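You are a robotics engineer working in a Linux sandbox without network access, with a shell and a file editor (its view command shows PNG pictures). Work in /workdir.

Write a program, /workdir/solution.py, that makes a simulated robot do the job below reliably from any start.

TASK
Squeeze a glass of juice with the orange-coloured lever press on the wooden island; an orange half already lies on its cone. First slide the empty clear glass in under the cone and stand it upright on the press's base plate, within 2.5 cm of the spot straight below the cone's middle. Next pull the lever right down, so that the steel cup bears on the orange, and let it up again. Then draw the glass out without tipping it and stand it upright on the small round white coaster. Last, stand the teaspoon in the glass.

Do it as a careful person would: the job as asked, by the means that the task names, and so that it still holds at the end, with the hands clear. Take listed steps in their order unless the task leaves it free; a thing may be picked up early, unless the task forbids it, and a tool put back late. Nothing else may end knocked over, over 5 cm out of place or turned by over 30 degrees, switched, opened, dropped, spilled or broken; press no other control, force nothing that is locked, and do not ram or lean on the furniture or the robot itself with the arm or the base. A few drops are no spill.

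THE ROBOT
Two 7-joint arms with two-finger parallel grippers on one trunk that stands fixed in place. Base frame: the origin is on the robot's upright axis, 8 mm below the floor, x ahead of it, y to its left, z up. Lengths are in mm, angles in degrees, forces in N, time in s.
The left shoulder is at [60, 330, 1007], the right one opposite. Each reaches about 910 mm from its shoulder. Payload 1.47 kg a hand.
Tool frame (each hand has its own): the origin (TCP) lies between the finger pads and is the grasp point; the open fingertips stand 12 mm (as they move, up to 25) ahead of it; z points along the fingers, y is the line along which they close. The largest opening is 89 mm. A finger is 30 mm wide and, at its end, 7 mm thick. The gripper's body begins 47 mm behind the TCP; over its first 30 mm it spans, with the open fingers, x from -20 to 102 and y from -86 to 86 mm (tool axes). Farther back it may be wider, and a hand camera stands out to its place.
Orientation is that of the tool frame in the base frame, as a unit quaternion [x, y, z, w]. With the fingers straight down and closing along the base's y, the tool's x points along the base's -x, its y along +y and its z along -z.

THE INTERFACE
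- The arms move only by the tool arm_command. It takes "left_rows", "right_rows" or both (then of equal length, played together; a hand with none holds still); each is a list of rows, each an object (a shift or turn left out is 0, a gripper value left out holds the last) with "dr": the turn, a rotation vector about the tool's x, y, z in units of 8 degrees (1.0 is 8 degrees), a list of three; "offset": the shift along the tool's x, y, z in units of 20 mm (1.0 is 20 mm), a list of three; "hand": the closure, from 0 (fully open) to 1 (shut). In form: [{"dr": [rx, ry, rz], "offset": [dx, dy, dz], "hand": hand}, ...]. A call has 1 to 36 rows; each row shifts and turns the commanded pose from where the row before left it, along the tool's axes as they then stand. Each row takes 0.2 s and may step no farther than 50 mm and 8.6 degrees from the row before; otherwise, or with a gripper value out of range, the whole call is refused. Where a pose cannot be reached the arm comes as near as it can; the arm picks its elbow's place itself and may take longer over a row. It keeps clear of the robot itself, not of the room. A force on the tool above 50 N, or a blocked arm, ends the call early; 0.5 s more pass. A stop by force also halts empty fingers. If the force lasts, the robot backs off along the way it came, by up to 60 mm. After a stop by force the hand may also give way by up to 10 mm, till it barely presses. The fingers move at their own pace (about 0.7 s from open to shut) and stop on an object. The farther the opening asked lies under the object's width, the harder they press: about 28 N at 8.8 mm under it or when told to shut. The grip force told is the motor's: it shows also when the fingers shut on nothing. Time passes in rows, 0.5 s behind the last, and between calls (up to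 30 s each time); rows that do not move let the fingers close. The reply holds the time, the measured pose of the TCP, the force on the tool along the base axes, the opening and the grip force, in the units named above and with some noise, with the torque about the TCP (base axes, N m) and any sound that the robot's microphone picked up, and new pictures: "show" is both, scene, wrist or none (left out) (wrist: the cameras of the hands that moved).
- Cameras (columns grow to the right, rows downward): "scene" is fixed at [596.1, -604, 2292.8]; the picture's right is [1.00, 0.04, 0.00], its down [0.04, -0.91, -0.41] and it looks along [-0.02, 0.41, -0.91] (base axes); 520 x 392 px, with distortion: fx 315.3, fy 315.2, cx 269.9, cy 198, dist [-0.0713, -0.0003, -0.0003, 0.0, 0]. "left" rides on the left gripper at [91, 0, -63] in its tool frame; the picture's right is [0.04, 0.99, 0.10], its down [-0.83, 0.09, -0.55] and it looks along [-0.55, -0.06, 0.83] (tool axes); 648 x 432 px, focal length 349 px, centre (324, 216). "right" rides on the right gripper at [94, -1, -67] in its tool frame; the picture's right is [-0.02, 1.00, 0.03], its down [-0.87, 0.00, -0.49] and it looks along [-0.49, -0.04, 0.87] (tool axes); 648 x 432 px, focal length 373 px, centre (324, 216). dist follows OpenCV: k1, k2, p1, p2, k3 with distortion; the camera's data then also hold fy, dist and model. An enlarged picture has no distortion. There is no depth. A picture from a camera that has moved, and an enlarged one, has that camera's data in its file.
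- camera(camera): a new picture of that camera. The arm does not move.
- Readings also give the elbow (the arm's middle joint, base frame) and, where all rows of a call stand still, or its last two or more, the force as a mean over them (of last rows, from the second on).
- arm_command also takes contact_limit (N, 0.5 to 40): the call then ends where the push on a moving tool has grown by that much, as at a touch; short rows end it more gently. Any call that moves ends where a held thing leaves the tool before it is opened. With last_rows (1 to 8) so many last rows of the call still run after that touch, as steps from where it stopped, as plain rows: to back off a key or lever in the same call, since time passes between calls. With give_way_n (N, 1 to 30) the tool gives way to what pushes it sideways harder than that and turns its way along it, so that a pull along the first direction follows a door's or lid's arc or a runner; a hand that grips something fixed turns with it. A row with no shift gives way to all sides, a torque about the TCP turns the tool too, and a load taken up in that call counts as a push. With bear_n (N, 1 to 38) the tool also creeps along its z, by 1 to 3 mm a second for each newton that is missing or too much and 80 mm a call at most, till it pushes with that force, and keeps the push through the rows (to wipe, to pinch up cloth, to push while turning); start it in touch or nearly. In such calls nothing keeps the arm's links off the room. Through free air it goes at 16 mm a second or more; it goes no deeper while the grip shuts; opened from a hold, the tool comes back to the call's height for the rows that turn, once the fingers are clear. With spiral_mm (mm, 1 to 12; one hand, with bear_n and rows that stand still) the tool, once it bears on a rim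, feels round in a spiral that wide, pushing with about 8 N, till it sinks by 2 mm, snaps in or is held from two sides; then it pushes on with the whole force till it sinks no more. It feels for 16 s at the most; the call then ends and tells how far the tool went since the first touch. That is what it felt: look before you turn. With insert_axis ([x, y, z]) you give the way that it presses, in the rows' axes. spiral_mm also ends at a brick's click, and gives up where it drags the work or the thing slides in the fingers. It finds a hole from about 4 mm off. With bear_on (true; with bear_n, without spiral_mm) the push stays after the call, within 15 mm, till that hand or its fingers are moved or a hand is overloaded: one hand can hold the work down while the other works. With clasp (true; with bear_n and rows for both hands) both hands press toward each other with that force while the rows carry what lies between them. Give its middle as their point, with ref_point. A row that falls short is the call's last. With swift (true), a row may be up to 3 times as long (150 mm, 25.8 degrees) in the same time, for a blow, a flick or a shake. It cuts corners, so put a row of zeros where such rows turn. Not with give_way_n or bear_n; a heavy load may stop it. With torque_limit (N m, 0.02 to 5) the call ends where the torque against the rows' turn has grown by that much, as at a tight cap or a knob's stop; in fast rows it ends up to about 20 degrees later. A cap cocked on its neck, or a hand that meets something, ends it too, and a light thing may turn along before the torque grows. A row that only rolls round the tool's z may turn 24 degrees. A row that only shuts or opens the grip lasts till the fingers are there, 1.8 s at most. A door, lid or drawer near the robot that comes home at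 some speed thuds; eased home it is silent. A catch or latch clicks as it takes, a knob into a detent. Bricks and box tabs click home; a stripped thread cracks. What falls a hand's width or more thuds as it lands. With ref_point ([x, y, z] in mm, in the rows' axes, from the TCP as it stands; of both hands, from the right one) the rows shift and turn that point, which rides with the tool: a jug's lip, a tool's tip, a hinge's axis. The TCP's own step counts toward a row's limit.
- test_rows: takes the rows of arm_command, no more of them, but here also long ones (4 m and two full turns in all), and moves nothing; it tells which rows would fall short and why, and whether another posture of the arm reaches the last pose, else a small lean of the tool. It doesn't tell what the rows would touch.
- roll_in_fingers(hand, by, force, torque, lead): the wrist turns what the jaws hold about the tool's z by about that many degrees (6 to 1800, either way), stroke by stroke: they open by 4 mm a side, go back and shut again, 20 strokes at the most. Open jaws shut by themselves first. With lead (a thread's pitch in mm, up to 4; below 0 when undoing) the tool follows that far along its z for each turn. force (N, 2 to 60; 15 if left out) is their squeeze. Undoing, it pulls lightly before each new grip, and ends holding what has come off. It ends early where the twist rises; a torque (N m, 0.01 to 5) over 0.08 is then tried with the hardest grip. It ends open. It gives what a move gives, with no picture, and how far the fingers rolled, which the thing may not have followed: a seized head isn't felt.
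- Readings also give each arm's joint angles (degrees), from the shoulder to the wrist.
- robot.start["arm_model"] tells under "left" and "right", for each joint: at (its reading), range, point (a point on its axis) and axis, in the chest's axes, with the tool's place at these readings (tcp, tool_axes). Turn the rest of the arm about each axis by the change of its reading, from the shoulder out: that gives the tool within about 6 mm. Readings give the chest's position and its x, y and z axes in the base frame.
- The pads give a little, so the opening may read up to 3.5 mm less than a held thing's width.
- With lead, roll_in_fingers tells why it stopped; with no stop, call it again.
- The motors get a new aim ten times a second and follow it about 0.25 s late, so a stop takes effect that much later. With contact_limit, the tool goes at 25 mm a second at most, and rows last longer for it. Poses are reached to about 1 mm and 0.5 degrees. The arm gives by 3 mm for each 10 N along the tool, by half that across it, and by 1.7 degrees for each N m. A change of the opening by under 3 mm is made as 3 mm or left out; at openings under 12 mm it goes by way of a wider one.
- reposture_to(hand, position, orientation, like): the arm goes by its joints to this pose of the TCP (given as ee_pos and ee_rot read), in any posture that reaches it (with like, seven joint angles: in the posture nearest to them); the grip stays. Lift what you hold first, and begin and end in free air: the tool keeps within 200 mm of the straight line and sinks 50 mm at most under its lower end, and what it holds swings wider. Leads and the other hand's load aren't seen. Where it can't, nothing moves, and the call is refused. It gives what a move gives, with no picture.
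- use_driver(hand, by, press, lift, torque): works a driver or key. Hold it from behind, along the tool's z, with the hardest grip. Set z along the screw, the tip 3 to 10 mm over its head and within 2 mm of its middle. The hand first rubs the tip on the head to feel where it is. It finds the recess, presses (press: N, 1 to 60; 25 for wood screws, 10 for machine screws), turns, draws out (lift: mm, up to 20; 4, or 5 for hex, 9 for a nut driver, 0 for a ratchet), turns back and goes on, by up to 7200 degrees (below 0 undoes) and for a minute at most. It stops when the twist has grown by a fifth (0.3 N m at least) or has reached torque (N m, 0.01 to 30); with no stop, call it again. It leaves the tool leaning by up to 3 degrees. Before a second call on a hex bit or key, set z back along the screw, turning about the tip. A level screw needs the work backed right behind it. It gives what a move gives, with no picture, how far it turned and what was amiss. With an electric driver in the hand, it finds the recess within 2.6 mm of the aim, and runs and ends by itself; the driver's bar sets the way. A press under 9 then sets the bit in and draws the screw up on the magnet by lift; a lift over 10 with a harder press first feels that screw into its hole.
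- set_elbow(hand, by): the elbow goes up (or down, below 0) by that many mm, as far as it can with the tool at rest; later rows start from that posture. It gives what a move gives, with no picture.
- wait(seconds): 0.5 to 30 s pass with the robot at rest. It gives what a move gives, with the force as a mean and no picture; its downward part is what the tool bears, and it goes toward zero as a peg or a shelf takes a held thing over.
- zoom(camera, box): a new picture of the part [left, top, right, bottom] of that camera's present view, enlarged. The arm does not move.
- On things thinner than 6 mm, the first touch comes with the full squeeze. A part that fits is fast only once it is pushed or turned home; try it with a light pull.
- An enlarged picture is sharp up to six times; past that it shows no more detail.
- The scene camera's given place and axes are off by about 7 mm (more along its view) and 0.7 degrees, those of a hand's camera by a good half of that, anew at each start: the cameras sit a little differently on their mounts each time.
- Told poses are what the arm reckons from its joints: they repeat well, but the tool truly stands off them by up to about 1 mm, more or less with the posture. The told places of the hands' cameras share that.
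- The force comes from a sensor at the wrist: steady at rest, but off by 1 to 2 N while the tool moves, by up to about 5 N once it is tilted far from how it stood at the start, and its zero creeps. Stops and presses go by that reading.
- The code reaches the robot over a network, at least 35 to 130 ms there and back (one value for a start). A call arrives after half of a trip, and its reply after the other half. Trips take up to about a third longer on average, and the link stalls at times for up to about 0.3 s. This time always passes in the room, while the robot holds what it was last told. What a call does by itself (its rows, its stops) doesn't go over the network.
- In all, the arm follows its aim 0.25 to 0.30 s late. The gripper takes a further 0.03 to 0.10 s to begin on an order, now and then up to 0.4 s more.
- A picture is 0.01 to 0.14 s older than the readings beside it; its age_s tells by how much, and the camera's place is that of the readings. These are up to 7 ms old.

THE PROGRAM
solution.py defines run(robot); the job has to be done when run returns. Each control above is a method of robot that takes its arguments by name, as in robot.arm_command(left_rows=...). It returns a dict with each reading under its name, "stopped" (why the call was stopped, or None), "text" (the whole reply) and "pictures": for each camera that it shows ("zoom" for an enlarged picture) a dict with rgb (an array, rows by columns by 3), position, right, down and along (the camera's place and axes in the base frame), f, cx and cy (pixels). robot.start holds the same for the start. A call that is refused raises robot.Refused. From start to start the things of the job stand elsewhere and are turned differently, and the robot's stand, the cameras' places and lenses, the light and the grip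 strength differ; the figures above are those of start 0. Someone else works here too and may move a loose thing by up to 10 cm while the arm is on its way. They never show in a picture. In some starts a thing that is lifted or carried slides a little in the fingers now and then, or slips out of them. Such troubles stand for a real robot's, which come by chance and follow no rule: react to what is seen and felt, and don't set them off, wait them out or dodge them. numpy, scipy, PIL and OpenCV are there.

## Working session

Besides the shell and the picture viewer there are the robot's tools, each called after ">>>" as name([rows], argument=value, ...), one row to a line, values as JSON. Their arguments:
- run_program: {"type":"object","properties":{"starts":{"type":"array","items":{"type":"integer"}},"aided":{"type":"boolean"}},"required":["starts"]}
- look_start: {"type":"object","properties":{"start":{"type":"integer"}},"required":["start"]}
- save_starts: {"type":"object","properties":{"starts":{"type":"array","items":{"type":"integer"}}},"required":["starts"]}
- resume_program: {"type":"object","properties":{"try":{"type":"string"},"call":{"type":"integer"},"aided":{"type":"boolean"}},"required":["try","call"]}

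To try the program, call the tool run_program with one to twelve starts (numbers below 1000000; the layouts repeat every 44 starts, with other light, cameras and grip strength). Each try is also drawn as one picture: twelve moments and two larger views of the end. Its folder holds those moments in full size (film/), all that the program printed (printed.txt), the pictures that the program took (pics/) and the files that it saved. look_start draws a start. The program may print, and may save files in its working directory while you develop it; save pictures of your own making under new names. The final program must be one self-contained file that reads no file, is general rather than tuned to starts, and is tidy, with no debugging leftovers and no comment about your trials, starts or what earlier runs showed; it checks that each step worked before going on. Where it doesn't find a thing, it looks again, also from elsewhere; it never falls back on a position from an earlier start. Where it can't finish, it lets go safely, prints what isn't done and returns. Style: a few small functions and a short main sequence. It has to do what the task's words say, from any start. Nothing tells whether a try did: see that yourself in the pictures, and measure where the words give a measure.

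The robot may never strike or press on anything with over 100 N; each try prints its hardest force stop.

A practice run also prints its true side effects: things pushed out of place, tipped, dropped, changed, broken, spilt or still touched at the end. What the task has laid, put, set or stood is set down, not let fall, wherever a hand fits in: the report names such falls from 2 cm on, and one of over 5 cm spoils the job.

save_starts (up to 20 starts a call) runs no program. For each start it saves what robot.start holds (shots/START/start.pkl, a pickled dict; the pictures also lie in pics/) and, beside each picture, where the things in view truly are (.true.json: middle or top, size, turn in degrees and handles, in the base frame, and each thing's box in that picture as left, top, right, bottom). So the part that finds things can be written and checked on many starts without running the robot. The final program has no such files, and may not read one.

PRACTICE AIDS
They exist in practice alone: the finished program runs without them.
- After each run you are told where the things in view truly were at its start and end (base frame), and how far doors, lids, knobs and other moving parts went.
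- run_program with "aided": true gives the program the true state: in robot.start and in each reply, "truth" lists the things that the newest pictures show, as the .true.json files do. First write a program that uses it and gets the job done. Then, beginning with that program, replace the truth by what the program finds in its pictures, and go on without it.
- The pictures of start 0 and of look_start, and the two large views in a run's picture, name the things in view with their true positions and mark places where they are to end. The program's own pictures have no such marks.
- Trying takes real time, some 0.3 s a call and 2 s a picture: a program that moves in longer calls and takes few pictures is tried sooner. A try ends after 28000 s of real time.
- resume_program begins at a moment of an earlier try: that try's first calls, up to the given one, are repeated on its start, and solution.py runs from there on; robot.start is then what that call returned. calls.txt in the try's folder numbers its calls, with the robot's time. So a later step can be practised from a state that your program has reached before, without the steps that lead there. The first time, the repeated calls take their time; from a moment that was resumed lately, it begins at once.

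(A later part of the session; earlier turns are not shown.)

```bash
cd /workdir && cat dev/p_pic.py dev/p_see.py
```

```text
# ---------------------------------------------------------------- pictures

@dataclass
class Picture:
    """A picture with its camera."""
    rgb: np.ndarray
    eye: np.ndarray
    axes: np.ndarray
    f: float
    centre: np.ndarray

    @classmethod
    def of(cls, data):
        rgb, f, cx, cy = np.asarray(data["rgb"], np.float32), data["f"], data["cx"], data["cy"]
        if "dist" in data:
            rgb = cv2.undistort(rgb, np.array([[f, 0, cx], [0, f, cy], [0, 0, 1]]), np.array(data["dist"], float))
        axes = np.column_stack([data["right"], data["down"], data["along"]])
        return cls(rgb, np.array(data["position"], float), axes, f, np.array([cx, cy]))

    @property
    def size(self):
        return np.array(self.rgb.shape[1::-1])

    def pixels(self, points):
        local = (np.asarray(points) - self.eye) @ self.axes
        return self.centre + self.f * local[..., :2] / np.maximum(local[..., 2:], 1.0)

    def shows(self, points):
        pixels = self.pixels(points)
        return ((pixels > 1) & (pixels < self.size - 2)).all(axis=-1)

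    def read(self, points, image=None):
        """The colours, or another image's values, where these points appear; NaN outside the picture."""
        pixels = self.pixels(points).astype(np.float32)
        values = cv2.remap(self.rgb if image is None else image, pixels.reshape(len(pixels), -1, 2), None,
                           cv2.INTER_LINEAR, borderValue=(np.nan,) * 3)
        return values.reshape(pixels.shape[:-1] + (-1,))

    def from_above(self, middle, radius, pitch):
        """The level square round a point, as a camera in the same place sees it when it looks straight down."""
        points = raster(middle, radius, pitch)
        smooth = cv2.GaussianBlur(self.rgb, (0, 0), 0.4 * pitch * self.f / norm(middle - self.eye))
        return Picture(self.read(points, smooth), self.eye, np.diag([1.0, 1.0, -1.0]),
                       (self.eye[2] - middle[2]) / pitch, (self.eye - points[0, 0])[:2] / pitch)

    @cached_property
    def edges(self):
        """At each pixel the edge's strength against the strongest near by, times the cosine and sine of twice its direction."""
        light = cv2.GaussianBlur(np.log(self.rgb + 30), (0, 0), 0.7)
        light -= 0.5 * light.mean(axis=-1, keepdims=True)
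        slopes = np.gradient(light, axis=0) - 1j * np.gradient(light, axis=1)
        field = np.nan_to_num((slopes ** 2).sum(axis=-1))
        field = cv2.GaussianBlur(np.dstack([field.real, field.imag, np.abs(field)]).astype(np.float32), (0, 0), 0.7)
        return field[..., :2] / (cv2.dilate(field[..., 2], np.ones((9, 9))) + 0.03 ** 2)[..., None]

    @cached_property
    def greyness(self):
        """How much greyer each pixel is than those round it, up to 1."""
        warmth = np.log((self.rgb[..., 0] + 10) / (self.rgb[..., 2] + 10))
        ground = cv2.medianBlur(np.clip(100 * np.nan_to_num(warmth), 0, 255).astype(np.uint8), 21) / 100
        return np.nan_to_num(np.clip(5 * (ground - warmth) / (ground + 0.3) - 0.6, 0, 1))[..., None]

    def directions(self, strokes):
        """The cosine and sine of twice the direction in which short strokes appear."""
        run = np.diff(self.pixels(strokes), axis=-2)[..., 0, :]
        angle = 2 * np.arctan2(run[..., 1], run[..., 0])
        return np.stack([np.cos(angle), np.sin(angle)], axis=-1)

    def support(self, strokes):
        """How well these strokes lie on edges, up to 1."""
        edges = np.nan_to_num(self.read(strokes.mean(axis=-2), self.edges))
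        return (edges * self.directions(strokes)).sum(axis=-1).mean(axis=-1)

    def matches(self, field, points, weights):
        """The weighted mean of a field at points round the picture's middle, when they are shifted to each pixel."""
        offsets = np.rint(self.pixels(points) - self.size // 2).astype(int)
        half = np.abs(offsets).max()
        kernel = np.zeros((2 * half + 1, 2 * half + 1, field.shape[2]), np.float32)
        np.add.at(kernel, tuple((offsets + half).T[::-1]), weights / len(points))
        return sum(cv2.filter2D(field[..., i], -1, kernel[..., i], borderType=cv2.BORDER_CONSTANT)
                   for i in range(field.shape[2]))


def raster(middle, radius, pitch):
    steps = pitch * np.arange(-int(radius / pitch), int(radius / pitch) + 1)
    return middle + at_height(np.stack(np.meshgrid(steps, steps), axis=-1), 0.0)


# ---------------------------------------------------------------- finding things

@dataclass
class Kind:
    """How a thing looks: its outline seen from above, how far its side reaches down from that, and its colours."""
    name: str
    outline: np.ndarray
    side: float
    turns: bool
    likeness: Callable = None
    least_score: float = 0.0

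    @property
    def extent(self):
        return norm(self.outline[:, :2]).max()

    def strokes(self, pose, size, eye):
        """The pieces of the silhouette that the thing shows to this eye."""
        corners = placed(pose, self.outline * np.asarray(size)[..., None, None])
        following = np.roll(corners, -1, axis=-2)
        facing = np.cross(eye - corners, following - corners)[..., 2] > 0
        return np.stack([corners, following], axis=-2) - self.side * facing[..., None, None] * UP

    def chances(self, view, pose, size):
        """How well the thing fits a view from above, when shifted from its middle to each pixel."""
        strokes = self.strokes(pose, size, view.eye)
        fit = view.matches(view.edges, strokes.mean(axis=1), view.directions(strokes))
        if self is SPOON:
            weights = np.repeat([[1.0], [-1.0]], len(SPOON_INSIDE), axis=0)
            fit += view.matches(view.greyness, placed(pose, np.vstack([SPOON_INSIDE, SPOON_OUTSIDE])), weights)
        return fit


@dataclass
class Sighting:
    pose: np.ndarray
    size: float
    score: float

    @property
    def place(self):
        return self.pose[:3, 3]


def ring(radius, z, first=0.0, last=360.0, count=72):
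    angles = np.radians(np.linspace(first, last, count, endpoint=False))
    return at_height(radius * np.column_stack([np.cos(angles), np.sin(angles)]), z)


def evenly(corners, count=120):
    """Points at equal steps round a closed line."""
    closed = np.vstack([corners, corners[:1]])
    run = np.concatenate([[0], np.cumsum(norm(np.diff(closed, axis=0)))])
    return np.column_stack([np.interp(np.linspace(0, run[-1], count, endpoint=False), run, c) for c in closed.T])


def ramp(value, none, full):
    return float(np.nan_to_num(np.clip((value - none) / (full - none), 0, 1)))


def tints(view, pose, points):
    """The logarithms of the colours at those of these points of a thing that are in view."""
    light = np.log(view.read(placed(pose, points)) + 10)
    seen = np.isfinite(light).all(axis=-1)
    return light[seen] if seen.any() else np.zeros((1, 3))


def like_press(view, pose, size):
    """A bright red plate, with a round tray above it and a black grip high up."""
    plate, wood = tints(view, pose, PRESS.outline * [0.8, 0.85, 1]), tints(view, pose, PRESS.outline * [1.35, 1.25, 0])
    red = ramp(np.percentile(plate[:, 0] - plate[:, 1], 80), 0.25, 0.55)
    bright = ramp(np.median(plate[:, 0]) - np.percentile(wood[:, 0], 70), -0.7, -0.3)
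    tray = view.support(TRAY.strokes(pose, 1.0, view.eye) + raster(np.zeros(3), 6, 2).reshape(-1, 1, 1, 3)).max()
    grip = tints(view, pose, placed(lever_frame(0), np.linspace(170 * UP, 240 * UP, 8)) - at_height(PLATE_MIDDLE, 0.0))
    black = ramp(np.median(plate[:, 0]) - np.median(grip.max(axis=1)), 0.4, 1.2)
    return red * bright * (0.5 + tray + 0.4 * black)


def like_glass(view, pose, size):
    """A thin dark rim with much the same colours on both sides."""
    rings = [placed(pose, size * ring(GLASS_RADIUS + r, GLASS_HEIGHT)) for r in np.arange(-4, 4.1, 0.5)]
    colours = np.log(view.read(np.array(rings)) + 10)
    light = colours.mean(axis=-1)
    depth = np.minimum(light[:5].max(axis=0), light[-5:].max(axis=0)) - light[5:-5].min(axis=0)
    clear = np.mean(norm(colours[0] - colours[-1]) < 0.7)
    return ramp(np.mean(np.clip(np.nan_to_num(depth), 0, 0.5)), 0.05, 0.35) * ramp(clear, -0.15, 0.5)


def like_coaster(view, pose, size):
    """Flat white with a few dark specks, on something darker."""
    inside = tints(view, pose, np.vstack([ring(r, COASTER_TOP, count=3 * r) for r in range(3, 42, 3)]))
    outside, white = tints(view, pose, ring(64, 0.0)), np.median(inside, axis=0)
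    plain = np.mean(norm(inside - white) < 0.12)
    return ramp(white[2] - np.median(outside[:, 2]), 0.05, 0.2) * ramp(np.ptp(white), 0.5, 0.3) * ramp(plain, 0.4, 0.7)


def like_spoon(view, pose, size):
    """Grey on plain wood, with a round bowl."""
    metal, around = tints(view, pose, size * SPOON_INSIDE), tints(view, pose, size * SPOON_OUTSIDE * [1.05, 1.3, 1])
    wood = np.median(around, axis=0)
    grey = ramp(wood[0] - wood[2] - np.median(metal[:, 0] - metal[:, 2]), 0.0, 0.12)
    plain = ramp(np.mean(norm(around - wood) < 0.4), 0.3, 0.6)
    bowl = max(view.support(SPOON.strokes(pose, size, view.eye)[:36]), 0)
    return grey * plain * (0.5 + 1.5 * bowl)


PRESS = Kind("press", evenly(np.vstack([
    ring(PLATE_CORNER, PLATE_TOP - 1, 90 * i, 90 * i + 100, 10) + at_height(corner, 0.0)
    for i, corner in enumerate((PLATE_HALF - PLATE_CORNER) * [[1, 1], [-1, 1], [-1, -1], [1, -1]])])),
    10.0, True, like_press, 0.28)
TRAY = Kind("tray", ring(59, 171.0) - at_height(PLATE_MIDDLE, 0.0), 8.0, False)
GLASS = Kind("glass", ring(GLASS_RADIUS, GLASS_HEIGHT), 0.0, False, like_glass, 0.3)
COASTER = Kind("coaster", ring(50, COASTER_TOP), 2.0, False, like_coaster, 0.4)
SPOON = Kind("spoon", evenly(np.vstack([ring(np.array([19, 11.7]), 7.0, 18, 351, 37) - [41, 0, 0],
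                                        [[58, -7, 5], [60, -5, 5], [60, 5, 5], [58, 7, 5]]])),
             1.5, True, like_spoon, 0.36)
SPOON_INSIDE = evenly(np.array([[-57, 0, 7], [-42, -9, 7], [-22, -1, 6], [57, -4, 5],
                                [57, 4, 5], [-22, 1, 6], [-42, 9, 7]]))
SPOON_OUTSIDE = evenly(np.array([[-68, -10, 0], [-42, -20, 0], [-12, -11, 0], [68, -13, 0],
                                 [68, 13, 0], [-12, 11, 0], [-42, 20, 0], [-68, 10, 0]]))


def climb(merit, guess, spread, count=60, rounds=8):
    """The values near a guess with the greatest merit, found by ever narrower chance trials, and that merit."""
    for shrink in 0.75 ** np.arange(rounds):
        trials = guess + shrink * np.multiply(spread, RNG.normal(size=(count, len(guess))))
        merits = merit(trials)
        guess = trials[np.argsort(merits)[-5:]].mean(axis=0)
    return guess, merits.max()


def camera_error(picture, tool):
    """How far a hand's camera sits from its told place, in the tool's axes, judged by the open fingers."""
    light = np.sqrt(np.minimum(picture.rgb.max(axis=-1) / 150, 1))
    edge = np.vstack([np.linspace(a, b, 8) * [1, side, 1] for side in (1, -1) for a, b, _ in FINGER_EDGES])
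    outward = np.vstack([np.tile(out, (8, 1)) * [1, side, 1] for side in (1, -1) for _, _, out in FINGER_EDGES])

    def contrast(errors):
        steps = [picture.read(placed(tool, edge + gap * outward - errors[:, None]), light)
                 - picture.read(placed(tool, edge - gap * outward - errors[:, None]), light) for gap in (0.4, 1, 2.5)]
        return np.nan_to_num(steps).mean(axis=(0, 2, 3)) - (norm(errors) / 100) ** 2
    return climb(contrast, np.zeros(3), 4.0, 400, 14)


def top_view(picture, kind, near, radius, detail):
    """The view from above, at the height of a thing's outline, with up to so many pixels to its extent."""
    pitch = max(0.8 * norm(near - picture.eye) / picture.f, kind.extent / detail)
    return picture.from_above(near + kind.outline[0, 2] * UP, radius + 1.3 * kind.extent, pitch), pitch


def settle(picture, kind, guess):
    """The sighting near a guess (x, y, z, heading, size) at which the outline fits best."""
    def fit(trials):
        return view.support(kind.strokes(pose_of(trials[:, :3], turn(2, trials[:, 3])), trials[:, 4], view.eye))

    for detail in (25, 60):
        view, pitch = top_view(picture, kind, guess[:3], 10.0, detail)
        guess, score = climb(fit, guess, [pitch, pitch, 0, 60 * kind.turns / detail, 1 / detail], 50, 7)
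    pose = pose_of(guess[:3], turn(2, guess[3]))
    match = Sighting(pose, guess[4], score * ramp(abs(guess[4] - 1), 0.18, 0.09) * kind.likeness(picture, pose, guess[4]))
    match.raw = score  #DEV
    return match


def sightings(picture, kind, near, radius, heading=None, count=6, where=lambda places: True):
    """The best matches of a kind of thing that stands at the height of a point and within radius of it."""
    view, pitch = top_view(picture, kind, near, radius, 25)
    if kind.turns:
        shapes = [(h, 1.0) for h in (range(0, 360, 5) if heading is None else heading + np.arange(-30, 31, 5))]
    else:
        shapes = [(0.0, size) for size in (0.95, 1.0, 1.05)]
    maps = np.array([kind.chances(view, pose_of(near, turn(2, h)), size) for h, size in shapes])
    places = raster(near, radius + 1.3 * kind.extent, pitch)
    best, found = np.where((norm(places - near) < radius) & where(places), maps.max(axis=0), 0), []
    for _ in range(count):
        row, column = np.unravel_index(np.argmax(best), best.shape)
        if best[row, column] < 0.15:
            break
        h, size = shapes[np.argmax(maps[:, row, column])]
        flips = (0, 180) if kind.turns and heading is None else (0,)
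        found += [settle(picture, kind, np.array([*places[row, column], h + flip, size])) for flip in flips]
        best[norm(places - places[row, column]) < 0.6 * kind.extent] = 0
    return found


def best_sighting(picture, kind, near, radius, heading=None):
    """The best match near a point if it is good enough, else None."""
    best = max(sightings(picture, kind, near, radius, heading), key=lambda sighting: sighting.score, default=None)
    note("      see", kind.name, "hand" if norm(picture.eye - near) < 700 else "scene", *([best.place, "off", (best.place - near)[:2], "h %.1f size %.3f score %.2f/%.2f" % (heading_of(best.pose[:3, 0]), best.size, best.score, best.raw)] if best else [None]))  #DEV
    return best if best and best.score > kind.least_score else None


def bare_wood(view, press):
    """Where a view from above is smooth and of the colour that the table has round the press."""
    tint = cv2.GaussianBlur(np.log(view.rgb + 0.3 * view.rgb.mean(axis=-1, keepdims=True) + 10), (0, 0), 0.7)
    samples = view.read(placed(press, np.vstack([ring(r, 0.0, 200, 400, 40) for r in (160, 200, 240, 280)])), tint)
    wood = samples[np.argmax((norm(samples[:, None] - samples) < 0.12).sum(axis=1))]
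    light, contrast = (tint - wood).mean(axis=-1), cv2.morphologyEx(tint, cv2.MORPH_GRADIENT, np.ones((4, 4)))
    hue, leeway = tint - wood - light[..., None], 0.1 + 0.3 * (wood[0] - wood[2])
    bare = (norm(hue) < leeway) & (light > -0.9)
    bare &= (contrast < 0.13 + 2 * np.nanmedian(contrast[bare], axis=0)).all(axis=-1)
    nearby = cv2.GaussianBlur(np.dstack([np.nan_to_num(hue), bare]) * bare[..., None], (0, 0), 14)
    return bare & (norm(hue - nearby[..., :3] / (nearby[..., 3:] + 1e-6)) < 0.35 * leeway)


def table_edge(view, places, press):
    """A pose on the table's near edge, x pointing inward: the longest line before the press with wood behind it."""
    strong = (norm(view.edges) > 0.3) & (norm(places - press[:3, 3]) < 1000)
    points, edges, wood, lines = places[strong], view.edges[strong], bare_wood(view, press).astype(float), []
    for heading in np.arange(-75, 75, 0.5):
        inward, depths = turn(2, heading)[:, 0], np.arange(180, 900, 8)
        behind = sum(ndimage.map_coordinates(wood, view.pixels(points + depth * inward).T[::-1], order=0)
                     for depth in (25, 50, 90))
        votes, _ = np.histogram(points @ inward, depths, weights=-behind * (edges @ turn(2, 2 * heading)[:2, 0]))
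        votes[depths[1:] > press[:3, 3] @ inward - 70] = 0
        lines.append((votes.max(), heading, depths[np.argmax(votes)] + 4))
    _, heading, depth = max(lines)
    return pose_of(depth * turn(2, heading)[:, 0], turn(2, heading))
```

```bash
cd /workdir && cat dev/p_cell.py dev/p_job.py
```

```text
# ---------------------------------------------------------------- the workplace

class Cell:
    """The robot and what it knows of the table and the things on it."""

    def __init__(self, robot):
        self.robot, readings = robot, dict(robot.start)
        self.arms = [Arm(robot, name, readings) for name in ("left", "right")]
        self.scene, self.scene_error = Picture.of(readings["pictures"]["scene"]), np.zeros(3)
        self.table, self.touched, self.measured = USUAL_TABLE_HEIGHT, False, False
        self.press = self.edge = self.clutter = self.glass = self.coaster = self.spoon = self.spoon_length = None
        self.squeezed = self.spoon_in_glass = False

    @property
    def spot(self):
        """The spot on the press's plate below the cone."""
        return self.press[:3, 3] + PLATE_TOP * UP

    def depth(self, points):
        """How far points lie behind the table's near edge."""
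        return (points - self.edge[:3, 3]) @ self.edge[:3, 0]

    def to_plate(self, points):
        return to_plate(((points - self.spot) @ self.press[:3, :3])[..., :2])

    def to_clutter(self, points):
        """How far points are, seen from above, from the things that have no part in the job."""
        if self.clutter is None:
            return np.zeros(points.shape[:-1])
        cells = np.clip((points[..., :2] + MAP_RADIUS) / MAP_PITCH + 0.5, 0, len(self.clutter) - 1).astype(int)
        return self.clutter[cells[..., 1], cells[..., 0]]

    def to_spoon(self, points):
        return to_rod(points, *placed(self.spoon, [[-55, 0, 0], [55, 0, 0]])) - 12

    def ground(self, point):
        """Where a thing would stand below this point: on the plate, the coaster or the table."""
        on_coaster = self.coaster is not None and apart(point, self.coaster) < 50
        return at_height(point, self.table + (PLATE_TOP if self.to_plate(point) < 0 else COASTER_TOP * on_coaster))

    def free_spots(self, wish, room, count=5):
        """Spots on the table with this much room round them, those nearest to the wished one first."""
        spots = raster(at_height(wish, self.table), 500, 15.0).reshape(-1, 3)
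        gaps = [self.to_clutter(spots), self.to_plate(spots), self.to_spoon(spots), self.depth(spots) - 15,
                apart(spots, self.glass) - 35, apart(spots, self.coaster) - 52]
        spots, chosen = spots[np.min(gaps, axis=0) > room], []
        while len(spots) and len(chosen) < count:
            chosen.append(spots[np.argmin(apart(spots, wish))])
            spots = spots[apart(spots, chosen[-1]) > 60]
        return chosen

    def hand_picture(self, arm):
        picture = Picture.of(self.robot.camera(camera=arm.name)["pictures"][arm.name])
        return replace(picture, eye=picture.eye + arm.pose[:3, :3] @ arm.camera_error)

    def close_up(self, middle, radius, height=90.0):
        """An enlarged scene picture of the surroundings of a point; the whole picture if the point is outside."""
        pixels = self.scene.pixels(middle + np.vstack([ring(radius, 0.0), ring(radius, height)]))
        box = np.clip([pixels.min(axis=0) - 5, pixels.max(axis=0) + 5], 0, self.scene.size).astype(int)
        if (box[1] - box[0]).min() < 20:
            return self.scene
        picture = Picture.of(self.robot.zoom(camera="scene", box=box.ravel().tolist())["pictures"]["zoom"])
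        return replace(picture, eye=picture.eye + self.scene_error)

    def from_scene(self, kind, near, radius=MOVED, heading=None):
        """Look for a thing near a point in an enlarged scene picture."""
        height = LEVER_LENGTH + PIVOT[2] if kind is PRESS else 90.0
        return best_sighting(self.close_up(near, radius + kind.extent, height), kind, near, radius, heading)

    def confirmed(self, kind, candidates):
        """The best of the most promising candidates at a closer look, or None."""
        found, tried = [], []
        for candidate in sorted(candidates, key=lambda sighting: -sighting.score):
            if candidate.score > 0.12 and len(tried) < 3 and all(apart(candidate.place, p) > 60 for p in tried):
                tried.append(candidate.place)
                found.append(self.from_scene(kind, candidate.place, 50.0))
        return max(filter(None, found), key=lambda sighting: sighting.score, default=None)

    def patches(self):
        """The middles of patches that cover the table within reach."""
        middles = at_height(placed(self.edge, [[x, y, 0] for x in (130, 370) for y in range(-960, 961, 240)]), self.table)
        return [m for m in middles if min(apart(m, arm.shoulder) for arm in self.arms) < 950]

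    def search(self, kind, near, close_ups):
        """Find a thing: where it was, else anywhere on the table, else with the hands' cameras."""
        found = near is not None and self.from_scene(kind, near)
        if not found:
            close_ups[:] = close_ups or [(middle, self.close_up(middle, 220.0)) for middle in self.patches()]
            found = self.confirmed(kind, [sighting for middle, picture in close_ups for sighting in
                                          sightings(picture, kind, middle, 175.0, where=lambda p: self.depth(p) > 5)])
        for middle in sorted(self.patches(), key=lambda m: apart(m, self.spot if near is None else near)):
            move = not found and plan(self, view_motion(middle, 450.0))
            if move:
                move.arm.go(*move.way, step=48)
                found = best_sighting(self.hand_picture(move.arm), kind, middle, 200.0)
                self.park()
        if not found:
            raise Trouble(f"the {kind.name} is nowhere to be seen")
        return found

    def place_press(self, sighting):
        self.press = sighting.pose @ pose_of(at_height(-PLATE_MIDDLE, 0.0), np.eye(3))

    def watch_press(self):
        """See whether the press still stands where it did, and follow it if it doesn't."""
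        middle = placed(self.press, [at_height(PLATE_MIDDLE, 0.0)])[0]
        found = self.from_scene(PRESS, middle, heading=heading_of(self.press[:3, 0]))
        if found and (apart(found.place, middle) > 8 or norm(found.pose[:3, 0] - self.press[:3, 0]) > 0.06):
            note("PRESS MOVED", found.place - middle)  #DEV
            self.place_press(found)
            self.measured = False

    def find_press(self):
        middle = np.array([600.0, 0.0, self.table])
        found = self.confirmed(PRESS, sightings(self.scene, PRESS, middle, 800.0, count=25))
        if found:
            self.place_press(found)

    def park(self):
        """Take the arms to the robot's sides, out of the scene camera's way."""
        for arm in self.arms:
            if norm((arm.pose - arm.tool(arm.parked))[:3, 3]) < 20:
                continue
            if self.press is None:
                arm.move(*arm.tool(np.linspace(arm.joints, arm.parked, 6)), contact_limit=10)
                continue
            cost, _, way = best_way(self, arm, park_motion, np.zeros((1, 8)), arm.parked[None], 300)
            move = None if np.isfinite(cost) else plan(self, park_motion, [arm])
            if np.isfinite(cost) or move:
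                arm.move(*(move.way if move else way), step=48)
            note("park", arm.name, "%.1f" % cost, (arm.joints - arm.parked).round())  #DEV

    def map_clutter(self, view, places):
        """Map what is on the table apart from the job's things, and from what they and the arms hide."""
        seen = np.isfinite(view.rgb[..., 0])
        taken = ~bare_wood(view, self.press) & (self.depth(places) > np.where(seen, 25, 150))
        near = taken & seen & (self.depth(places) < 650)
        points = places[near]
        rays = view.eye - points
        gaps = [room_distance(self, points + rays * height / rays[:, 2:], ["clutter"]) for height in range(0, 620, 25)]
        for arm in self.arms:
            gaps += [norm(np.cross(centre - points, rays)) / norm(rays) - radius - 15
                     for centre, radius in zip(*arm.balls(arm.joints))]
        if self.spoon is not None:
            gaps += [apart(points, self.coaster) - 50, self.to_spoon(points)]
        taken[near] = np.min(gaps, axis=0) > 25
        blobs, _ = ndimage.label(ndimage.binary_opening(ndimage.binary_closing(taken), iterations=2))
        taken = (blobs > 0) & (np.bincount(blobs.ravel())[blobs] > 60)
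        self.clutter = MAP_PITCH * ndimage.distance_transform_edt(~taken)
        draw_map(self, view, taken)  #DEV

    def survey(self):
        """With the arms out of the way, see where everything is."""
        if self.press is None:
            self.find_press()
        self.park()
        scene = Picture.of(self.robot.camera(camera="scene")["pictures"]["scene"])
        self.scene = replace(scene, eye=scene.eye + self.scene_error)
        if self.press is None:
            self.find_press()
        if self.press is None:
            raise Trouble("the press is nowhere to be seen")
        self.watch_press()
        view = self.scene.from_above(self.table * UP, MAP_RADIUS, MAP_PITCH)
        places, close_ups = raster(self.table * UP, MAP_RADIUS, MAP_PITCH), []
        self.edge = table_edge(view, places, self.press)
        if self.glass is None or apart(self.glass, self.spot) > 70:
            self.glass = self.ground(self.search(GLASS, self.glass, close_ups).place)
        near = None if self.coaster is None else at_height(self.coaster, self.table)
        self.coaster = self.search(COASTER, near, close_ups).place + COASTER_TOP * UP
        if not self.spoon_in_glass:
            self.place_spoon(self.search(SPOON, None if self.spoon is None else self.ground(self.spoon[:3, 3]), close_ups))
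        self.map_clutter(view, places)

    def place_spoon(self, sighting):
        self.spoon, self.spoon_length = sighting.pose, sighting.size * np.ptp(SPOON.outline[:, 0])


# ---------------------------------------------------------------- the job

def calibrate_hand_cameras(cell):
    for arm in cell.arms:
        first, picture = Picture.of(cell.robot.start["pictures"][arm.name]), cell.hand_picture(arm)
        error, contrast = camera_error(replace(picture, rgb=np.maximum(first.rgb, picture.rgb)), arm.pose)
        note("camera", arm.name, error, "%.2f" % contrast)  #DEV
        if contrast > 0.15:
            arm.camera_error += error


def touch_table(cell):
    """Find the table's height with the fingertips."""
    calibrate_hand_cameras(cell)
    shoulder = min((arm.shoulder for arm in cell.arms), key=lambda point: apart(point, cell.coaster))
    wish = shoulder + max(400, 80 - cell.depth(shoulder)) * cell.edge[:3, 0]
    move = begin(cell, map(touch_motion, cell.free_spots(wish, 55)), "touch the table")
    move.arm.open_to(PINCH_OPENING)
    move.go("near")
    if not move.arm.lower(70):
        raise Trouble("the fingers don't find the table")
    cell.table, cell.touched = move.arm.pose[2, 3] - FINGER_TIP, True
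    cell.press[2, 3] = cell.glass[2] = cell.table
    note("table", cell.table, move.arm.force)  #DEV
    move.go("above")
    move.arm.open_to(OPEN)


def measure_press(cell):
    """Measure the press's place with a hand's camera, and correct the scene camera by it."""
    if not cell.touched:
        touch_table(cell)
        cell.park()
    heading, near = heading_of(cell.press[:3, 0]), cell.press[:3, 3]
    afar = cell.from_scene(PRESS, near, heading=heading)
    move = begin(cell, [view_motion(near + 20 * UP, distance, heading + 90) for distance in (400, 500)], "see the press")
    close = best_sighting(cell.hand_picture(move.arm), PRESS, near, MOVED, heading)
    if not close:
        raise Trouble("the hand's camera doesn't see the press")
    if afar and not cell.scene_error.any() and apart(close.place, afar.place) < 60:
        cell.scene_error = close.place - afar.place
    cell.place_press(close)
    cell.measured = True
    note("press", cell.press[:3, 3], heading_of(cell.press[:3, 0]).round(1), "scene error", cell.scene_error)  #DEV


def see_glass(cell, arm):
    """Find the glass anew with a hand's camera or from the scene; returns how far off it was."""
    picture, before = cell.hand_picture(arm), cell.glass
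    found = best_sighting(picture, GLASS, before, MOVED)
    if found and cell.ground(found.place)[2] != before[2]:
        found = best_sighting(picture, GLASS, cell.ground(found.place), 60.0)
    found = found or cell.from_scene(GLASS, before)
    cell.glass = cell.ground(found.place) if found else None
    if not found:
        raise Trouble("the glass is not where it was")
    return apart(cell.glass, before)


def see_coaster(cell, arm):
    near = at_height(cell.coaster, cell.table)
    found = best_sighting(cell.hand_picture(arm), COASTER, near, MOVED) or cell.from_scene(COASTER, near)
    if found:
        cell.coaster = found.place + COASTER_TOP * UP


def see_spoon(cell, arm):
    """Find the spoon anew with a hand's camera or from the scene; returns how far off it was."""
    before = cell.spoon
    found = best_sighting(cell.hand_picture(arm), SPOON, before[:3, 3], MOVED) or cell.from_scene(SPOON, before[:3, 3])
    if not found:
        raise Trouble("the spoon is not where it was")
    cell.place_spoon(found)
    return norm(placed(cell.spoon - before, SPOON.outline)).max()


def close_in(move, see):
    """Go up to a thing, looking again until it is just where the hand expects it."""
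    see(move.cell, move.arm)
    for _ in range(4):
        move.adjust("near")
        move.go("near", step=20)
        if see(move.cell, move.arm) < 6:
            return
    raise Trouble("the thing to take doesn't stay in its place")


def carry_glass(cell, goal, check_goal):
    """Carry the glass to goal(); where no arm reaches both places, put it down between the arms."""
    between_arms = [lambda spot=spot: spot for spot in cell.free_spots(cell.edge[:3, 3] + 130 * cell.edge[:3, 0], 60)]
    move = begin(cell, [glass_motion(cell, place) for place in [goal] + between_arms], "carry the glass")
    arm = move.arm
    close_in(move, see_glass)
    move.go("take", step=12)
    try:
        arm.grip(*GLASS_WIDTHS)
        move.go("lifted", step=8)
        move.trail.clear()
        move.go("out", "via", step=12, swing=4)
        for leg in ("entry", "over"):
            check_goal(arm)
            move.adjust("entry", settled=1)
            move.go("entry", leg, step=5, swing=2, contact_limit=8)
    except Trouble:
        if arm.holds(*GLASS_WIDTHS):
            arm.move(*move.trail[::-1], step=12, swing=4)
        raise
    finally:
        set_glass_down(cell, arm)
    check_goal(arm)


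def set_glass_down(cell, arm):
    """Lower the glass until it stands, let go, draw back and see where it is."""
    cell.glass = cell.ground(shifted(arm.pose, GRIP_AHEAD)[:3, 3])
    if arm.holds(*GLASS_WIDTHS):
        touched = arm.lower(arm.pose[2, 3] - cell.glass[2] - GRIP_HEIGHT + 7)
        note("   down", touched, arm.pose[2, 3] - cell.glass[2] - GRIP_HEIGHT, arm.force)  #DEV
    arm.open_to(OPEN)
    arm.move(shifted(arm.aim, -75, 3), shifted(arm.aim, -130, 60), step=20)
    see_glass(cell, arm)


def put_glass_under_cone(cell):
    carry_glass(cell, lambda: cell.spot, lambda arm: cell.watch_press())


def put_glass_on_coaster(cell):
    carry_glass(cell, lambda: cell.coaster, lambda arm: see_coaster(cell, arm))


def squeeze(cell):
    """Pull the lever right down on the orange and lead it up again."""
    move = begin(cell, [lever_motion(cell)], "work the lever")
    arm = move.arm

    def arc(*angles):
        return [cell.press @ lever_frame(angle) @ lever_hold(move.choice, angle) for angle in angles]

    def pulled():
        _, y, z = placed(np.linalg.inv(cell.press @ lever_frame(0)), [arm.pose[:3, 3]])[0]
        return np.degrees(np.arctan2(-y, z))

    cell.watch_press()
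    move.adjust("standoff")
    move.go("standoff", "take", step=15)
    try:
        arm.grip(20, 36)
        arm.go(*arc(*np.linspace(0, LEVER_FREE, 18)), step=15, swing=5)
        arm.rest()
        idle = arm.force
        note("   free", pulled(), idle, arm.readings[arm.name + "_moment"], arm.opening)  #DEV
        for angle in np.arange(LEVER_FREE + 4, LEVER_TRAVEL + 7, 1.5):
            arm.go(*arc(angle), step=3)
            arm.rest()
            push = (arm.force - idle) @ (cell.press @ lever_frame(angle))[:3, 1]
            note("   lever", angle, "%.1f" % pulled(), "push %.1f" % push, arm.force - idle, arm.opening)  #DEV
            if push > LEVER_PUSH or norm(arm.force) > 44:
                break
        arm.rest(1.5)
        cell.squeezed = pulled() > LEVER_TRAVEL - 5 and push > 10
    finally:
        arm.move(*arc(*np.linspace(max(pulled(), 0), 0, 22)), step=15, swing=5)
        arm.open_to(OPEN)
        move.go("clear", step=20)


def pinch_spoon(move):
    """Feel the table on both sides of the spoon's handle and pinch the handle just above it."""
    arm = move.arm
    close_in(move, see_spoon)
    arm.open_to(PINCH_OPENING)
    arm.go(shifted(move.pose("take"), up=8), step=15)
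    arm.lower(16)
    note("   touch", arm.pose[2, 3] - move.pose("take")[2, 3], arm.force)  #DEV
    arm.go(shifted(arm.aim, up=3))
    arm.grip(*SPOON_WIDTHS)


def lay_spoon_down(move, leg):
    arm = move.arm
    if arm.holds(*SPOON_WIDTHS):
        arm.move(*move.trail[:0:-1], shifted(move.pose(leg), up=12), step=15, swing=5)
        arm.lower(15)
    arm.open_to(PINCH_OPENING)
    arm.move(shifted(arm.aim, -40, 50), step=20)


def fetch_spoon(cell):
    """Bring a spoon that lies too far away for the fingers to stand upright nearer."""
    middle = cell.spoon[:3, 3]
    shoulder = min((arm.shoulder for arm in cell.arms), key=lambda point: apart(point, middle))
    wish = middle + (shoulder - middle) * (1 - 480 / apart(shoulder, middle))
    move = begin(cell, [fetch_motion(cell, spot) for spot in cell.free_spots(wish, 55)], "reach the spoon")
    try:
        pinch_spoon(move)
        move.go("raised", "over", step=12)
    finally:
        move.trail.clear()
        lay_spoon_down(move, "leave")


def put_spoon_in_glass(cell):
    move = plan(cell, spoon_motion(cell))
    if not move:
        return fetch_spoon(cell)
    arm = move.arm
    arm.go(*move.way, step=48)
    try:
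        pinch_spoon(move)
        move.trail.clear()
        move.go("raised", "via", step=15, swing=5)
        found = cell.from_scene(GLASS, cell.glass)
        if found and apart(found.place, cell.glass) > 12:
            raise Trouble("the glass has been moved")
        move.go("over", step=15, swing=5)
        cell.hand_picture(arm)  #DEV
        stands = arm.lower(110) and abs(arm.pose[2, 3] - move.pose("leave")[2, 3]) < 15
        note("   in", stands, arm.pose[2, 3] - move.pose("leave")[2, 3], arm.force, arm.opening)  #DEV
        if not stands or not arm.holds(*SPOON_WIDTHS):
            raise Trouble("the spoon didn't reach the glass's floor")
    except Trouble:
        move.trail += [move.pose("over")] * (len(move.trail) == 3)
        lay_spoon_down(move, "take")
        raise
    arm.open_to(30)
    cell.spoon_in_glass = True
    move.go("back", "clear", step=15)
    arm.open_to(OPEN)
    see_glass(cell, arm)


def remaining(cell):
    """The steps that are still to do, each with the words for it."""
    def glass_at(place):
        return cell.glass is not None and apart(cell.glass, place) < 17

    if not cell.measured and not cell.squeezed:
        yield measure_press, "measuring the press's place"
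    if not cell.squeezed and not glass_at(cell.measured and cell.spot):
        yield put_glass_under_cone, "standing the glass under the cone"
    if not cell.squeezed:
        yield squeeze, "squeezing the orange"
    if not cell.squeezed or not glass_at(cell.coaster):
        yield put_glass_on_coaster, "standing the glass on the coaster"
    if not cell.spoon_in_glass:
        yield put_spoon_in_glass, "standing the spoon in the glass"


def run(robot):
    cell = Cell(robot)
    for _ in range(ATTEMPTS):
        try:
            cell.survey()
            step, _ = next(remaining(cell), (None, None))
            if step is None:
                print("The job is done.")
                return
            note("STEP", step.__name__, robot.wait(seconds=0.5)["time_s"])  #DEV
            step(cell)
        except (Trouble, robot.Refused) as trouble:
            print("Looking again:", trouble)
            note("TROUBLE", trouble)  #DEV
        for arm in cell.arms:
            if arm.opening < OPEN - 3:
                arm.open_to(OPEN)
    cell.park()
    print("Not done:", ", ".join(words for _, words in remaining(cell)))
```

>>> run_program(starts=[0,1,4])

```text
start 0: the program crashed; ended at 120 s after 80 calls; force stops 0; side effects: citrus press lever is still touched; picture: runs/011_start0/film.png
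truly, at the start (base frame, mm): juice glass middle [665.0, -199.0, 950.0], turned 23.0 degrees; citrus press cup stand top [618.0, 92.0, 926.0], turned 143.0 degrees; citrus press lever middle [696.0, 143.0, 1421.0], turned to -0.0 degrees (shut 0.0, open 85.0); coaster middle [728.0, -521.0, 910.0], turned -15.0 degrees; teaspoon middle [597.0, -607.0, 911.0], turned -90.0 degrees; juice glass top [665.0, -199.0, 916.0], turned 23.0 degrees; citrus press cup middle [622.0, 97.0, 1200.0], slid to 0.0 (shut 0.0, open 78.0); orange half middle [618.0, 92.0, 1098.0], turned 73.0 degrees; citrus press middle [630.0, 109.0, 1095.0], turned -37.0 degrees
truly, at the end (base frame, mm): juice glass middle [616.0, 86.0, 968.0], turned 39.0 degrees; citrus press lever middle [696.0, 143.0, 1421.0], turned to 0.1 degrees (shut 0.0, open 85.0); coaster middle [728.0, -521.0, 910.0], turned -15.0 degrees; teaspoon middle [597.0, -607.0, 911.0], turned -90.0 degrees; citrus press cup middle [622.0, 97.0, 1200.0], slid to 0.1 (shut 0.0, open 78.0); orange half middle [618.0, 92.0, 1098.0], turned 73.0 degrees
truly, parts that move: citrus press lever turns from 0 (shut) to 85 (open) degrees: -0 at the start, -0 to 0.1 on the way, 0.1 at the end; citrus press cup slides from 0 (shut) to 78 (open) mm: 0 at the start, 0 to 0.1 on the way, 0.1 at the end; spice drawer slides from 0 (shut) to 360 (open) mm: 26.7 at the start, 26.7 to 26.7 on the way, 26.7 at the end; baking drawer slides from 0 (shut) to 360 (open) mm: 0 at the start, 0 to 0 on the way, 0 at the end; kitchen scale tare button slides from 0 (shut) to 2 (open) mm: -0 at the start, -0 to -0 on the way, -0 at the end; cutlery drawer slides from 0 (shut) to 360 (open) mm: 0 at the start, 0 to 0 on the way, 0 at the end
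Traceback (most recent call last):
  File "solution.py", line 1227, in squeeze
    arm.go(*arc(*np.linspace(0, LEVER_FREE, 18)), step=15, swing=5)
    ~~~~~~^^^^^^^^^^^^^^^^^^^^^^^^^^^^^^^^^^^^^^^^^^^^^^^^^^^^^^^^^
  File "solution.py", line 222, in go
    stop = self.move(*goals, **options)
  File "solution.py", line 209, in move
    part = np.array(path[first:first + 37])
ValueError: setting an array element with a sequence. The requested array has an inhomogeneous shape after 1 dimensions. The detected shape was (19,) + inhomogeneous part.

During handling of the above exception, another exception occurred:

Traceback (most recent call last):
  File "solution.py", line 1338, in run
    step(cell)
    ~~~~^^^^^^
  File "solution.py", line 1241, in squeeze
    arm.move(*arc(*np.linspace(max(pulled(), 0), 0, 22)), step=15, swing=5)
    ~~~~~~~~^^^^^^^^^^^^^^^^^^^^^^^^^^^^^^^^^^^^^^^^^^^^^^^^^^^^^^^^^^^^^^^
  File "solution.py", line 209, in move
    part = np.array(path[first:first + 37])
ValueError: setting an array element with a sequence. The requested array has an inhomogeneous shape after 1 dimensions. The detected shape was (23,) + inhomogeneous part.

start 1: the program crashed; ended at 127 s after 78 calls; force stops 0; side effects: citrus press lever is still touched; picture: runs/011_start1/film.png
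truly, at the start (base frame, mm): juice glass middle [532.0, 142.0, 953.0], turned -122.0 degrees; citrus press cup stand top [587.0, 404.0, 928.0], turned 155.0 degrees; citrus press lever middle [653.0, 470.0, 1423.0], turned to -0.0 degrees (shut 0.0, open 85.0); coaster middle [622.0, -105.0, 913.0], turned -95.0 degrees; teaspoon middle [466.0, -200.0, 913.0], turned -87.0 degrees; juice glass top [532.0, 142.0, 918.0], turned -122.0 degrees; citrus press cup middle [590.0, 410.0, 1203.0], slid to 0.0 (shut 0.0, open 78.0); orange half middle [587.0, 404.0, 1100.0], turned 85.0 degrees; citrus press middle [595.0, 422.0, 1097.0], turned -25.0 degrees
truly, at the end (base frame, mm): juice glass middle [590.0, 407.0, 971.0], turned -88.0 degrees; citrus press cup stand top [587.0, 404.0, 928.0], turned 155.0 degrees; citrus press lever middle [653.0, 470.0, 1423.0], turned to -0.0 degrees (shut 0.0, open 85.0); coaster middle [622.0, -105.0, 913.0], turned -95.0 degrees; teaspoon middle [466.0, -200.0, 913.0], turned -87.0 degrees; juice glass top [590.0, 407.0, 936.0], turned -88.0 degrees; citrus press cup middle [590.0, 410.0, 1203.0], slid to 0.0 (shut 0.0, open 78.0); orange half middle [587.0, 404.0, 1100.0], turned 85.0 degrees
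truly, parts that move: citrus press lever turns from 0 (shut) to 85 (open) degrees: -0 at the start, -0 to -0 on the way, -0 at the end; citrus press cup slides from 0 (shut) to 78 (open) mm: 0 at the start, 0 to 0 on the way, 0 at the end; utensil drawer slides from 0 (shut) to 360 (open) mm: 55.4 at the start, 55.4 to 55.4 on the way, 55.4 at the end; wrap drawer slides from 0 (shut) to 360 (open) mm: 48 at the start, 48 to 48 on the way, 48 at the end; spice drawer slides from 0 (shut) to 360 (open) mm: 38.7 at the start, 38.7 to 38.7 on the way, 38.7 at the end; cutlery drawer slides from 0 (shut) to 360 (open) mm: 0 at the start, 0 to 0 on the way, 0 at the end
Traceback (most recent call last):
  File "solution.py", line 1227, in squeeze
    arm.go(*arc(*np.linspace(0, LEVER_FREE, 18)), step=15, swing=5)
    ~~~~~~^^^^^^^^^^^^^^^^^^^^^^^^^^^^^^^^^^^^^^^^^^^^^^^^^^^^^^^^^
  File "solution.py", line 222, in go
    stop = self.move(*goals, **options)
  File "solution.py", line 209, in move
    part = np.array(path[first:first + 37])
ValueError: setting an array element with a sequence. The requested array has an inhomogeneous shape after 1 dimensions. The detected shape was (36,) + inhomogeneous part.

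During handling of the above exception, another exception occurred:

Traceback (most recent call last):
  File "solution.py", line 1338, in run
    step(cell)
    ~~~~^^^^^^
  File "solution.py", line 1241, in squeeze
    arm.move(*arc(*np.linspace(max(pulled(), 0), 0, 22)), step=15, swing=5)
    ~~~~~~~~^^^^^^^^^^^^^^^^^^^^^^^^^^^^^^^^^^^^^^^^^^^^^^^^^^^^^^^^^^^^^^^
  File "solution.py", line 209, in move
    part = np.array(path[first:first + 37])
ValueError: setting an array element with a sequence. The requested array has an inhomogeneous shape after 1 dimensions. The detected shape was (23,) + inhomogeneous part.

start 4: the program crashed; ended at 130 s after 83 calls; force stops 0; side effects: citrus press lever is still touched; picture: runs/011_start4/film.png
truly, at the start (base frame, mm): juice glass middle [351.0, 118.0, 932.0], turned 92.0 degrees; citrus press cup stand top [488.0, 343.0, 908.0], turned 156.0 degrees; citrus press lever middle [552.0, 409.0, 1404.0], turned to -0.0 degrees (shut 0.0, open 85.0); coaster middle [544.0, -225.0, 893.0], turned 30.0 degrees; teaspoon middle [540.0, 2.0, 893.0], turned 159.0 degrees; juice glass top [351.0, 118.0, 899.0], turned 92.0 degrees; citrus press cup middle [490.0, 349.0, 1183.0], slid to 0.0 (shut 0.0, open 78.0); orange half middle [488.0, 343.0, 1080.0], turned 86.0 degrees; citrus press middle [496.0, 361.0, 1078.0], turned -24.0 degrees
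truly, at the end (base frame, mm): juice glass middle [484.0, 346.0, 950.0], turned 65.0 degrees; citrus press cup stand top [488.0, 343.0, 908.0], turned 156.0 degrees; citrus press lever middle [552.0, 409.0, 1404.0], turned to -0.0 degrees (shut 0.0, open 85.0); coaster middle [544.0, -225.0, 893.0], turned 30.0 degrees; teaspoon middle [540.0, 2.0, 893.0], turned 159.0 degrees; juice glass top [484.0, 346.0, 917.0], turned 65.0 degrees; citrus press cup middle [490.0, 349.0, 1183.0], slid to 0.0 (shut 0.0, open 78.0); orange half middle [488.0, 343.0, 1080.0], turned 86.0 degrees
truly, parts that move: citrus press lever turns from 0 (shut) to 85 (open) degrees: -0 at the start, -0 to -0 on the way, -0 at the end; citrus press cup slides from 0 (shut) to 78 (open) mm: 0 at the start, 0 to 0 on the way, 0 at the end; utensil drawer slides from 0 (shut) to 360 (open) mm: 52.2 at the start, 52.2 to 52.2 on the way, 52.2 at the end; spice drawer slides from 0 (shut) to 360 (open) mm: 0 at the start, 0 to 0 on the way, 0 at the end; cutlery drawer slides from 0 (shut) to 360 (open) mm: 0 at the start, 0 to 0 on the way, 0 at the end
Traceback (most recent call last):
  File "solution.py", line 1227, in squeeze
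    arm.go(*arc(*np.linspace(0, LEVER_FREE, 18)), step=15, swing=5)
    ~~~~~~^^^^^^^^^^^^^^^^^^^^^^^^^^^^^^^^^^^^^^^^^^^^^^^^^^^^^^^^^
  File "solution.py", line 222, in go
    stop = self.move(*goals, **options)
  File "solution.py", line 209, in move
    part = np.array(path[first:first + 37])
ValueError: setting an array element with a sequence. The requested array has an inhomogeneous shape after 1 dimensions. The detected shape was (36,) + inhomogeneous part.

During handling of the above exception, another exception occurred:

Traceback (most recent call last):
  File "solution.py", line 1338, in run
    step(cell)
    ~~~~^^^^^^
  File "solution.py", line 1241, in squeeze
    arm.move(*arc(*np.linspace(max(pulled(), 0), 0, 22)), step=15, swing=5)
    ~~~~~~~~^^^^^^^^^^^^^^^^^^^^^^^^^^^^^^^^^^^^^^^^^^^^^^^^^^^^^^^^^^^^^^^
  File "solution.py", line 209, in move
    part = np.array(path[first:first + 37])
ValueError: setting an array element with a sequence. The requested array has an inhomogeneous shape after 1 dimensions. The detected shape was (23,) + inhomogeneous part.
```

```bash
cd /workdir && cat runs/011_start0/log.txt; ls runs/011_start0; cat runs/011_start0/calls.txt | cut -c1-120 | head -90
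```

```text
      see press scene [631.1 111.4 900. ] off [ 1.5 -3.2] h -36.1 size 1.006 score 0.53/0.49
      see press scene [905.7 737.6 900. ] off [ 3.  -3.3] h -90.0 size 1.006 score 0.08/0.31
      see press scene [ 328.4 -557.2  900. ] off [1.4 2.2] h -0.1 size 1.019 score 0.12/0.31
park left 0.3 [-31. -15.  -7.  -4.  11.  18. -25.]
park right 0.3 [ 37. -16.  -2.  -4. -15.  15.  26.]
      see press scene [631.  111.9 900. ] off [-0.1  0.5] h -36.3 size 1.005 score 0.51/0.46
      see glass scene [ 667.2 -198.5  900. ] off [ 0.5 -0.5] h 0.0 size 0.979 score 0.77/0.77
      see coaster scene [ 732.2 -525.7  900. ] off [ 0.4 -0.2] h 0.0 size 1.028 score 0.86/0.86
      see coaster scene [706.4 945.  900. ] off [-9.6 -6. ] h 0.0 size 0.895 score 0.11/0.14
      see spoon scene [ 599.4 -613.2  900. ] off [ 0.1 -0.3] h 90.2 size 1.011 score 0.79/0.61
      see spoon scene [759.6 536.3 900. ] off [-0.1 -5.6] h 79.5 size 1.034 score 0.19/0.28
      see spoon scene [668.7 647.8 900. ] off [-0.9  0.1] h -179.5 size 1.067 score 0.22/0.28
STEP measure_press 32.0
camera left [-5.6  0.6 12.3] 0.41
camera right [0.8 3.2 0.7] 0.43
plan touch_motion right 0.6 400 [0.88, 0.13, 0.71, 0.98, -0.49, -0.13]
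   near [ 492.5 -333.6  958.8] w 36.4 F [0.  0.5 0.1]
      > 42.8 stopped in row 16 (right hand): the force on the tool changed by as much as was asked; the commanded pose now lies on the row's line, as far along as the tool got ["stopped in row 16 (right hand): the force on the tool changed by as much as was asked; the commanded pose now lies on the row's line, as far along as the tool got"]
table 908.0 [-0.1  0.3  0.2]
   above [ 492.7 -333.9 1024.3] w 36.4 F [ 0.  -0.3 -0.3]
park right 0.5 [ 35. -16.  -2.  -3. -14.  14.  24.]
      see press scene [630.8 107.7 908. ] off [11.5 12.4] h -36.3 size 0.999 score 0.50/0.46
plan view_motion right 0.8 400 [0.23, 0.07, -0.88, 0.51, 0.97, -0.45]
      see press hand [628.7 105.3 908. ] off [ 9.4 10. ] h -36.5 size 0.981 score 0.65/0.59
press [616.8  89.2 908. ] -36.5 scene error [-2.1 -2.4  0. ]
park right 0.8 [ 32. -14.  -2.  -3. -13.  13.  22.]
      see press scene [628.7 105.5 908. ] off [-0.1  0.2] h -36.2 size 0.999 score 0.51/0.46
      see glass scene [ 664.4 -203.1  908. ] off [-2.8 -4.6] h 0.0 size 0.969 score 0.65/0.65
      see coaster scene [ 729.  -528.4  908. ] off [-3.2 -2.7] h 0.0 size 1.025 score 0.86/0.86
      see spoon scene [ 597.2 -615.3  908. ] off [-2.2 -2.1] h 89.9 size 1.010 score 0.59/0.54
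STEP put_glass_under_cone 63.3
plan glass_motion right 2.9 400 [0.6, 0.51, 0.07, -0.8, 0.43, 0.25]
      see glass hand [ 664.5 -198.9  908. ] off [0.1 4.2] h 0.0 size 0.960 score 0.55/0.57
   near [ 649.3 -276.3  974.7] w 88.8 F [-0.3 -0.2  1. ]
      see glass hand [ 663.3 -199.3  908. ] off [-1.2 -0.4] h 0.0 size 0.991 score 0.53/0.53
   take [ 662.1 -203.2  966.7] w 88.8 F [-0.2 -0.6  1.2]
   grip 61.6 27.6 [ 0.2 -0.6  1.1]
   lifted [ 662.1 -203.   993.3] w 61.6 F [-0.2  0.  -0.6]
   out [ 662.1 -203.   993.1] w 61.6 F [-0.2  0.1 -0.6]
   via [ 642.  -192.7  993.4] w 61.6 F [-0.1 -0.1  0. ]
      see press scene [628.8 105.7 908. ] off [0.1 0.4] h -36.5 size 0.998 score 0.53/0.48
   entry [621.9   1.3 999. ] w 61.6 F [ 0.3 -0.4 -0.5]
   entry [621.8   1.3 999.2] w 61.6 F [ 0.4 -0.4 -0.5]
      see press scene [628.7 105.4 908. ] off [-0.   0.2] h -36.3 size 1.000 score 0.34/0.31
   entry [621.9   1.3 999.2] w 61.6 F [ 0.2 -0.2 -0.2]
   over [616.3  80.5 995.1] w 61.6 F [ 0.1 -0.2 -0.6]
      > 96.2 stopped in row 9 (right hand): the force on the tool changed by as much as was asked; the commanded pose now lies on the row's line, as far along as the tool got ["stopped in row 9 (right hand): the force on the tool changed by as much as was asked; the commanded pose now lies on the row's line, as far along as the tool got"]
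   down True 0.6 [0.  0.  1.1]
      see glass hand [615.3  86.2 926. ] off [-0.7  1.8] h 0.0 size 0.962 score 0.49/0.52
      see press scene [628.7 105.4 908. ] off [-0.1  0.1] h -36.2 size 0.998 score 0.40/0.37
park right 0.7 [ 3. -1. -1. -0. -1.  1.  1.]
      see press scene [628.8 105.5 908. ] off [0.1 0.3] h -36.4 size 0.999 score 0.50/0.46
      see coaster scene [ 729.1 -528.4  908. ] off [0. 0.] h 0.0 size 1.024 score 0.85/0.85
      see spoon scene [ 597.2 -615.3  908. ] off [-0. -0.] h 90.0 size 1.012 score 0.60/0.54
STEP squeeze 109.0
plan lever_motion left 2.9 400 [-0.74, 0.04, 0.36, 0.45, 0.12, -0.26]
      see press scene [628.8 105.4 908. ] off [0.  0.2] h -36.3 size 1.000 score 0.51/0.47
   standoff [ 628.7  197.9 1449.1] w 88.8 F [-0.1  0.5  0.4]
   take [ 691.   136.5 1473.7] w 88.8 F [0.1 0.5 0.2]
   grip 27.6 28.0 [0.6 1.1 1.1]
calls.txt
film
film.png
log.txt
map1.png
map2.png
map3.png
pics
printed.txt
solution.py
1 2.3 s zoom
2 2.5 s zoom
3 2.8 s zoom
4 7.3 s arm_command
5 11.5 s arm_command
6 11.6 s camera
7 11.6 s zoom
8 12.8 s zoom
9 12.8 s zoom
10 12.9 s zoom
11 12.9 s zoom
12 13.0 s zoom
13 13.1 s zoom
14 13.1 s zoom
15 13.2 s zoom
16 13.2 s zoom
17 13.3 s zoom
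18 13.3 s zoom
19 13.4 s zoom
20 13.4 s zoom
21 13.5 s zoom
22 13.5 s zoom
23 16.1 s zoom
24 18.1 s zoom
25 18.2 s zoom
26 29.2 s zoom
27 29.7 s zoom
28 30.3 s zoom
29 32.0 s wait
30 32.0 s camera
31 32.2 s camera
32 36.6 s arm_command
33 38.0 s arm_command
34 39.0 s arm_command
35 42.8 s arm_command
36 44.2 s arm_command
37 45.6 s arm_command
38 50.0 s arm_command
39 50.1 s zoom
40 55.1 s arm_command
41 55.2 s camera
42 59.7 s arm_command
43 59.8 s camera
44 59.8 s zoom
45 61.0 s zoom
46 61.2 s zoom
47 61.3 s zoom
48 63.3 s wait
49 69.5 s arm_command
50 69.5 s camera
51 71.5 s arm_command
52 71.5 s camera
53 73.7 s arm_command
54 75.1 s arm_command
55 76.5 s arm_command
56 77.3 s arm_command
57 78.6 s arm_command
58 78.6 s zoom
59 86.7 s arm_command
60 87.9 s arm_command
61 88.8 s arm_command
62 88.8 s zoom
63 89.9 s arm_command
64 93.9 s arm_command
65 96.2 s arm_command
66 97.6 s arm_command
67 100.0 s arm_command
68 100.1 s camera
69 100.3 s zoom
70 105.5 s arm_command
71 105.6 s camera
72 105.6 s zoom
73 106.8 s zoom
74 107.0 s zoom
75 109.0 s wait
76 115.4 s arm_command
77 115.5 s zoom
78 116.7 s arm_command
79 118.5 s arm_command
80 120.1 s arm_command
```

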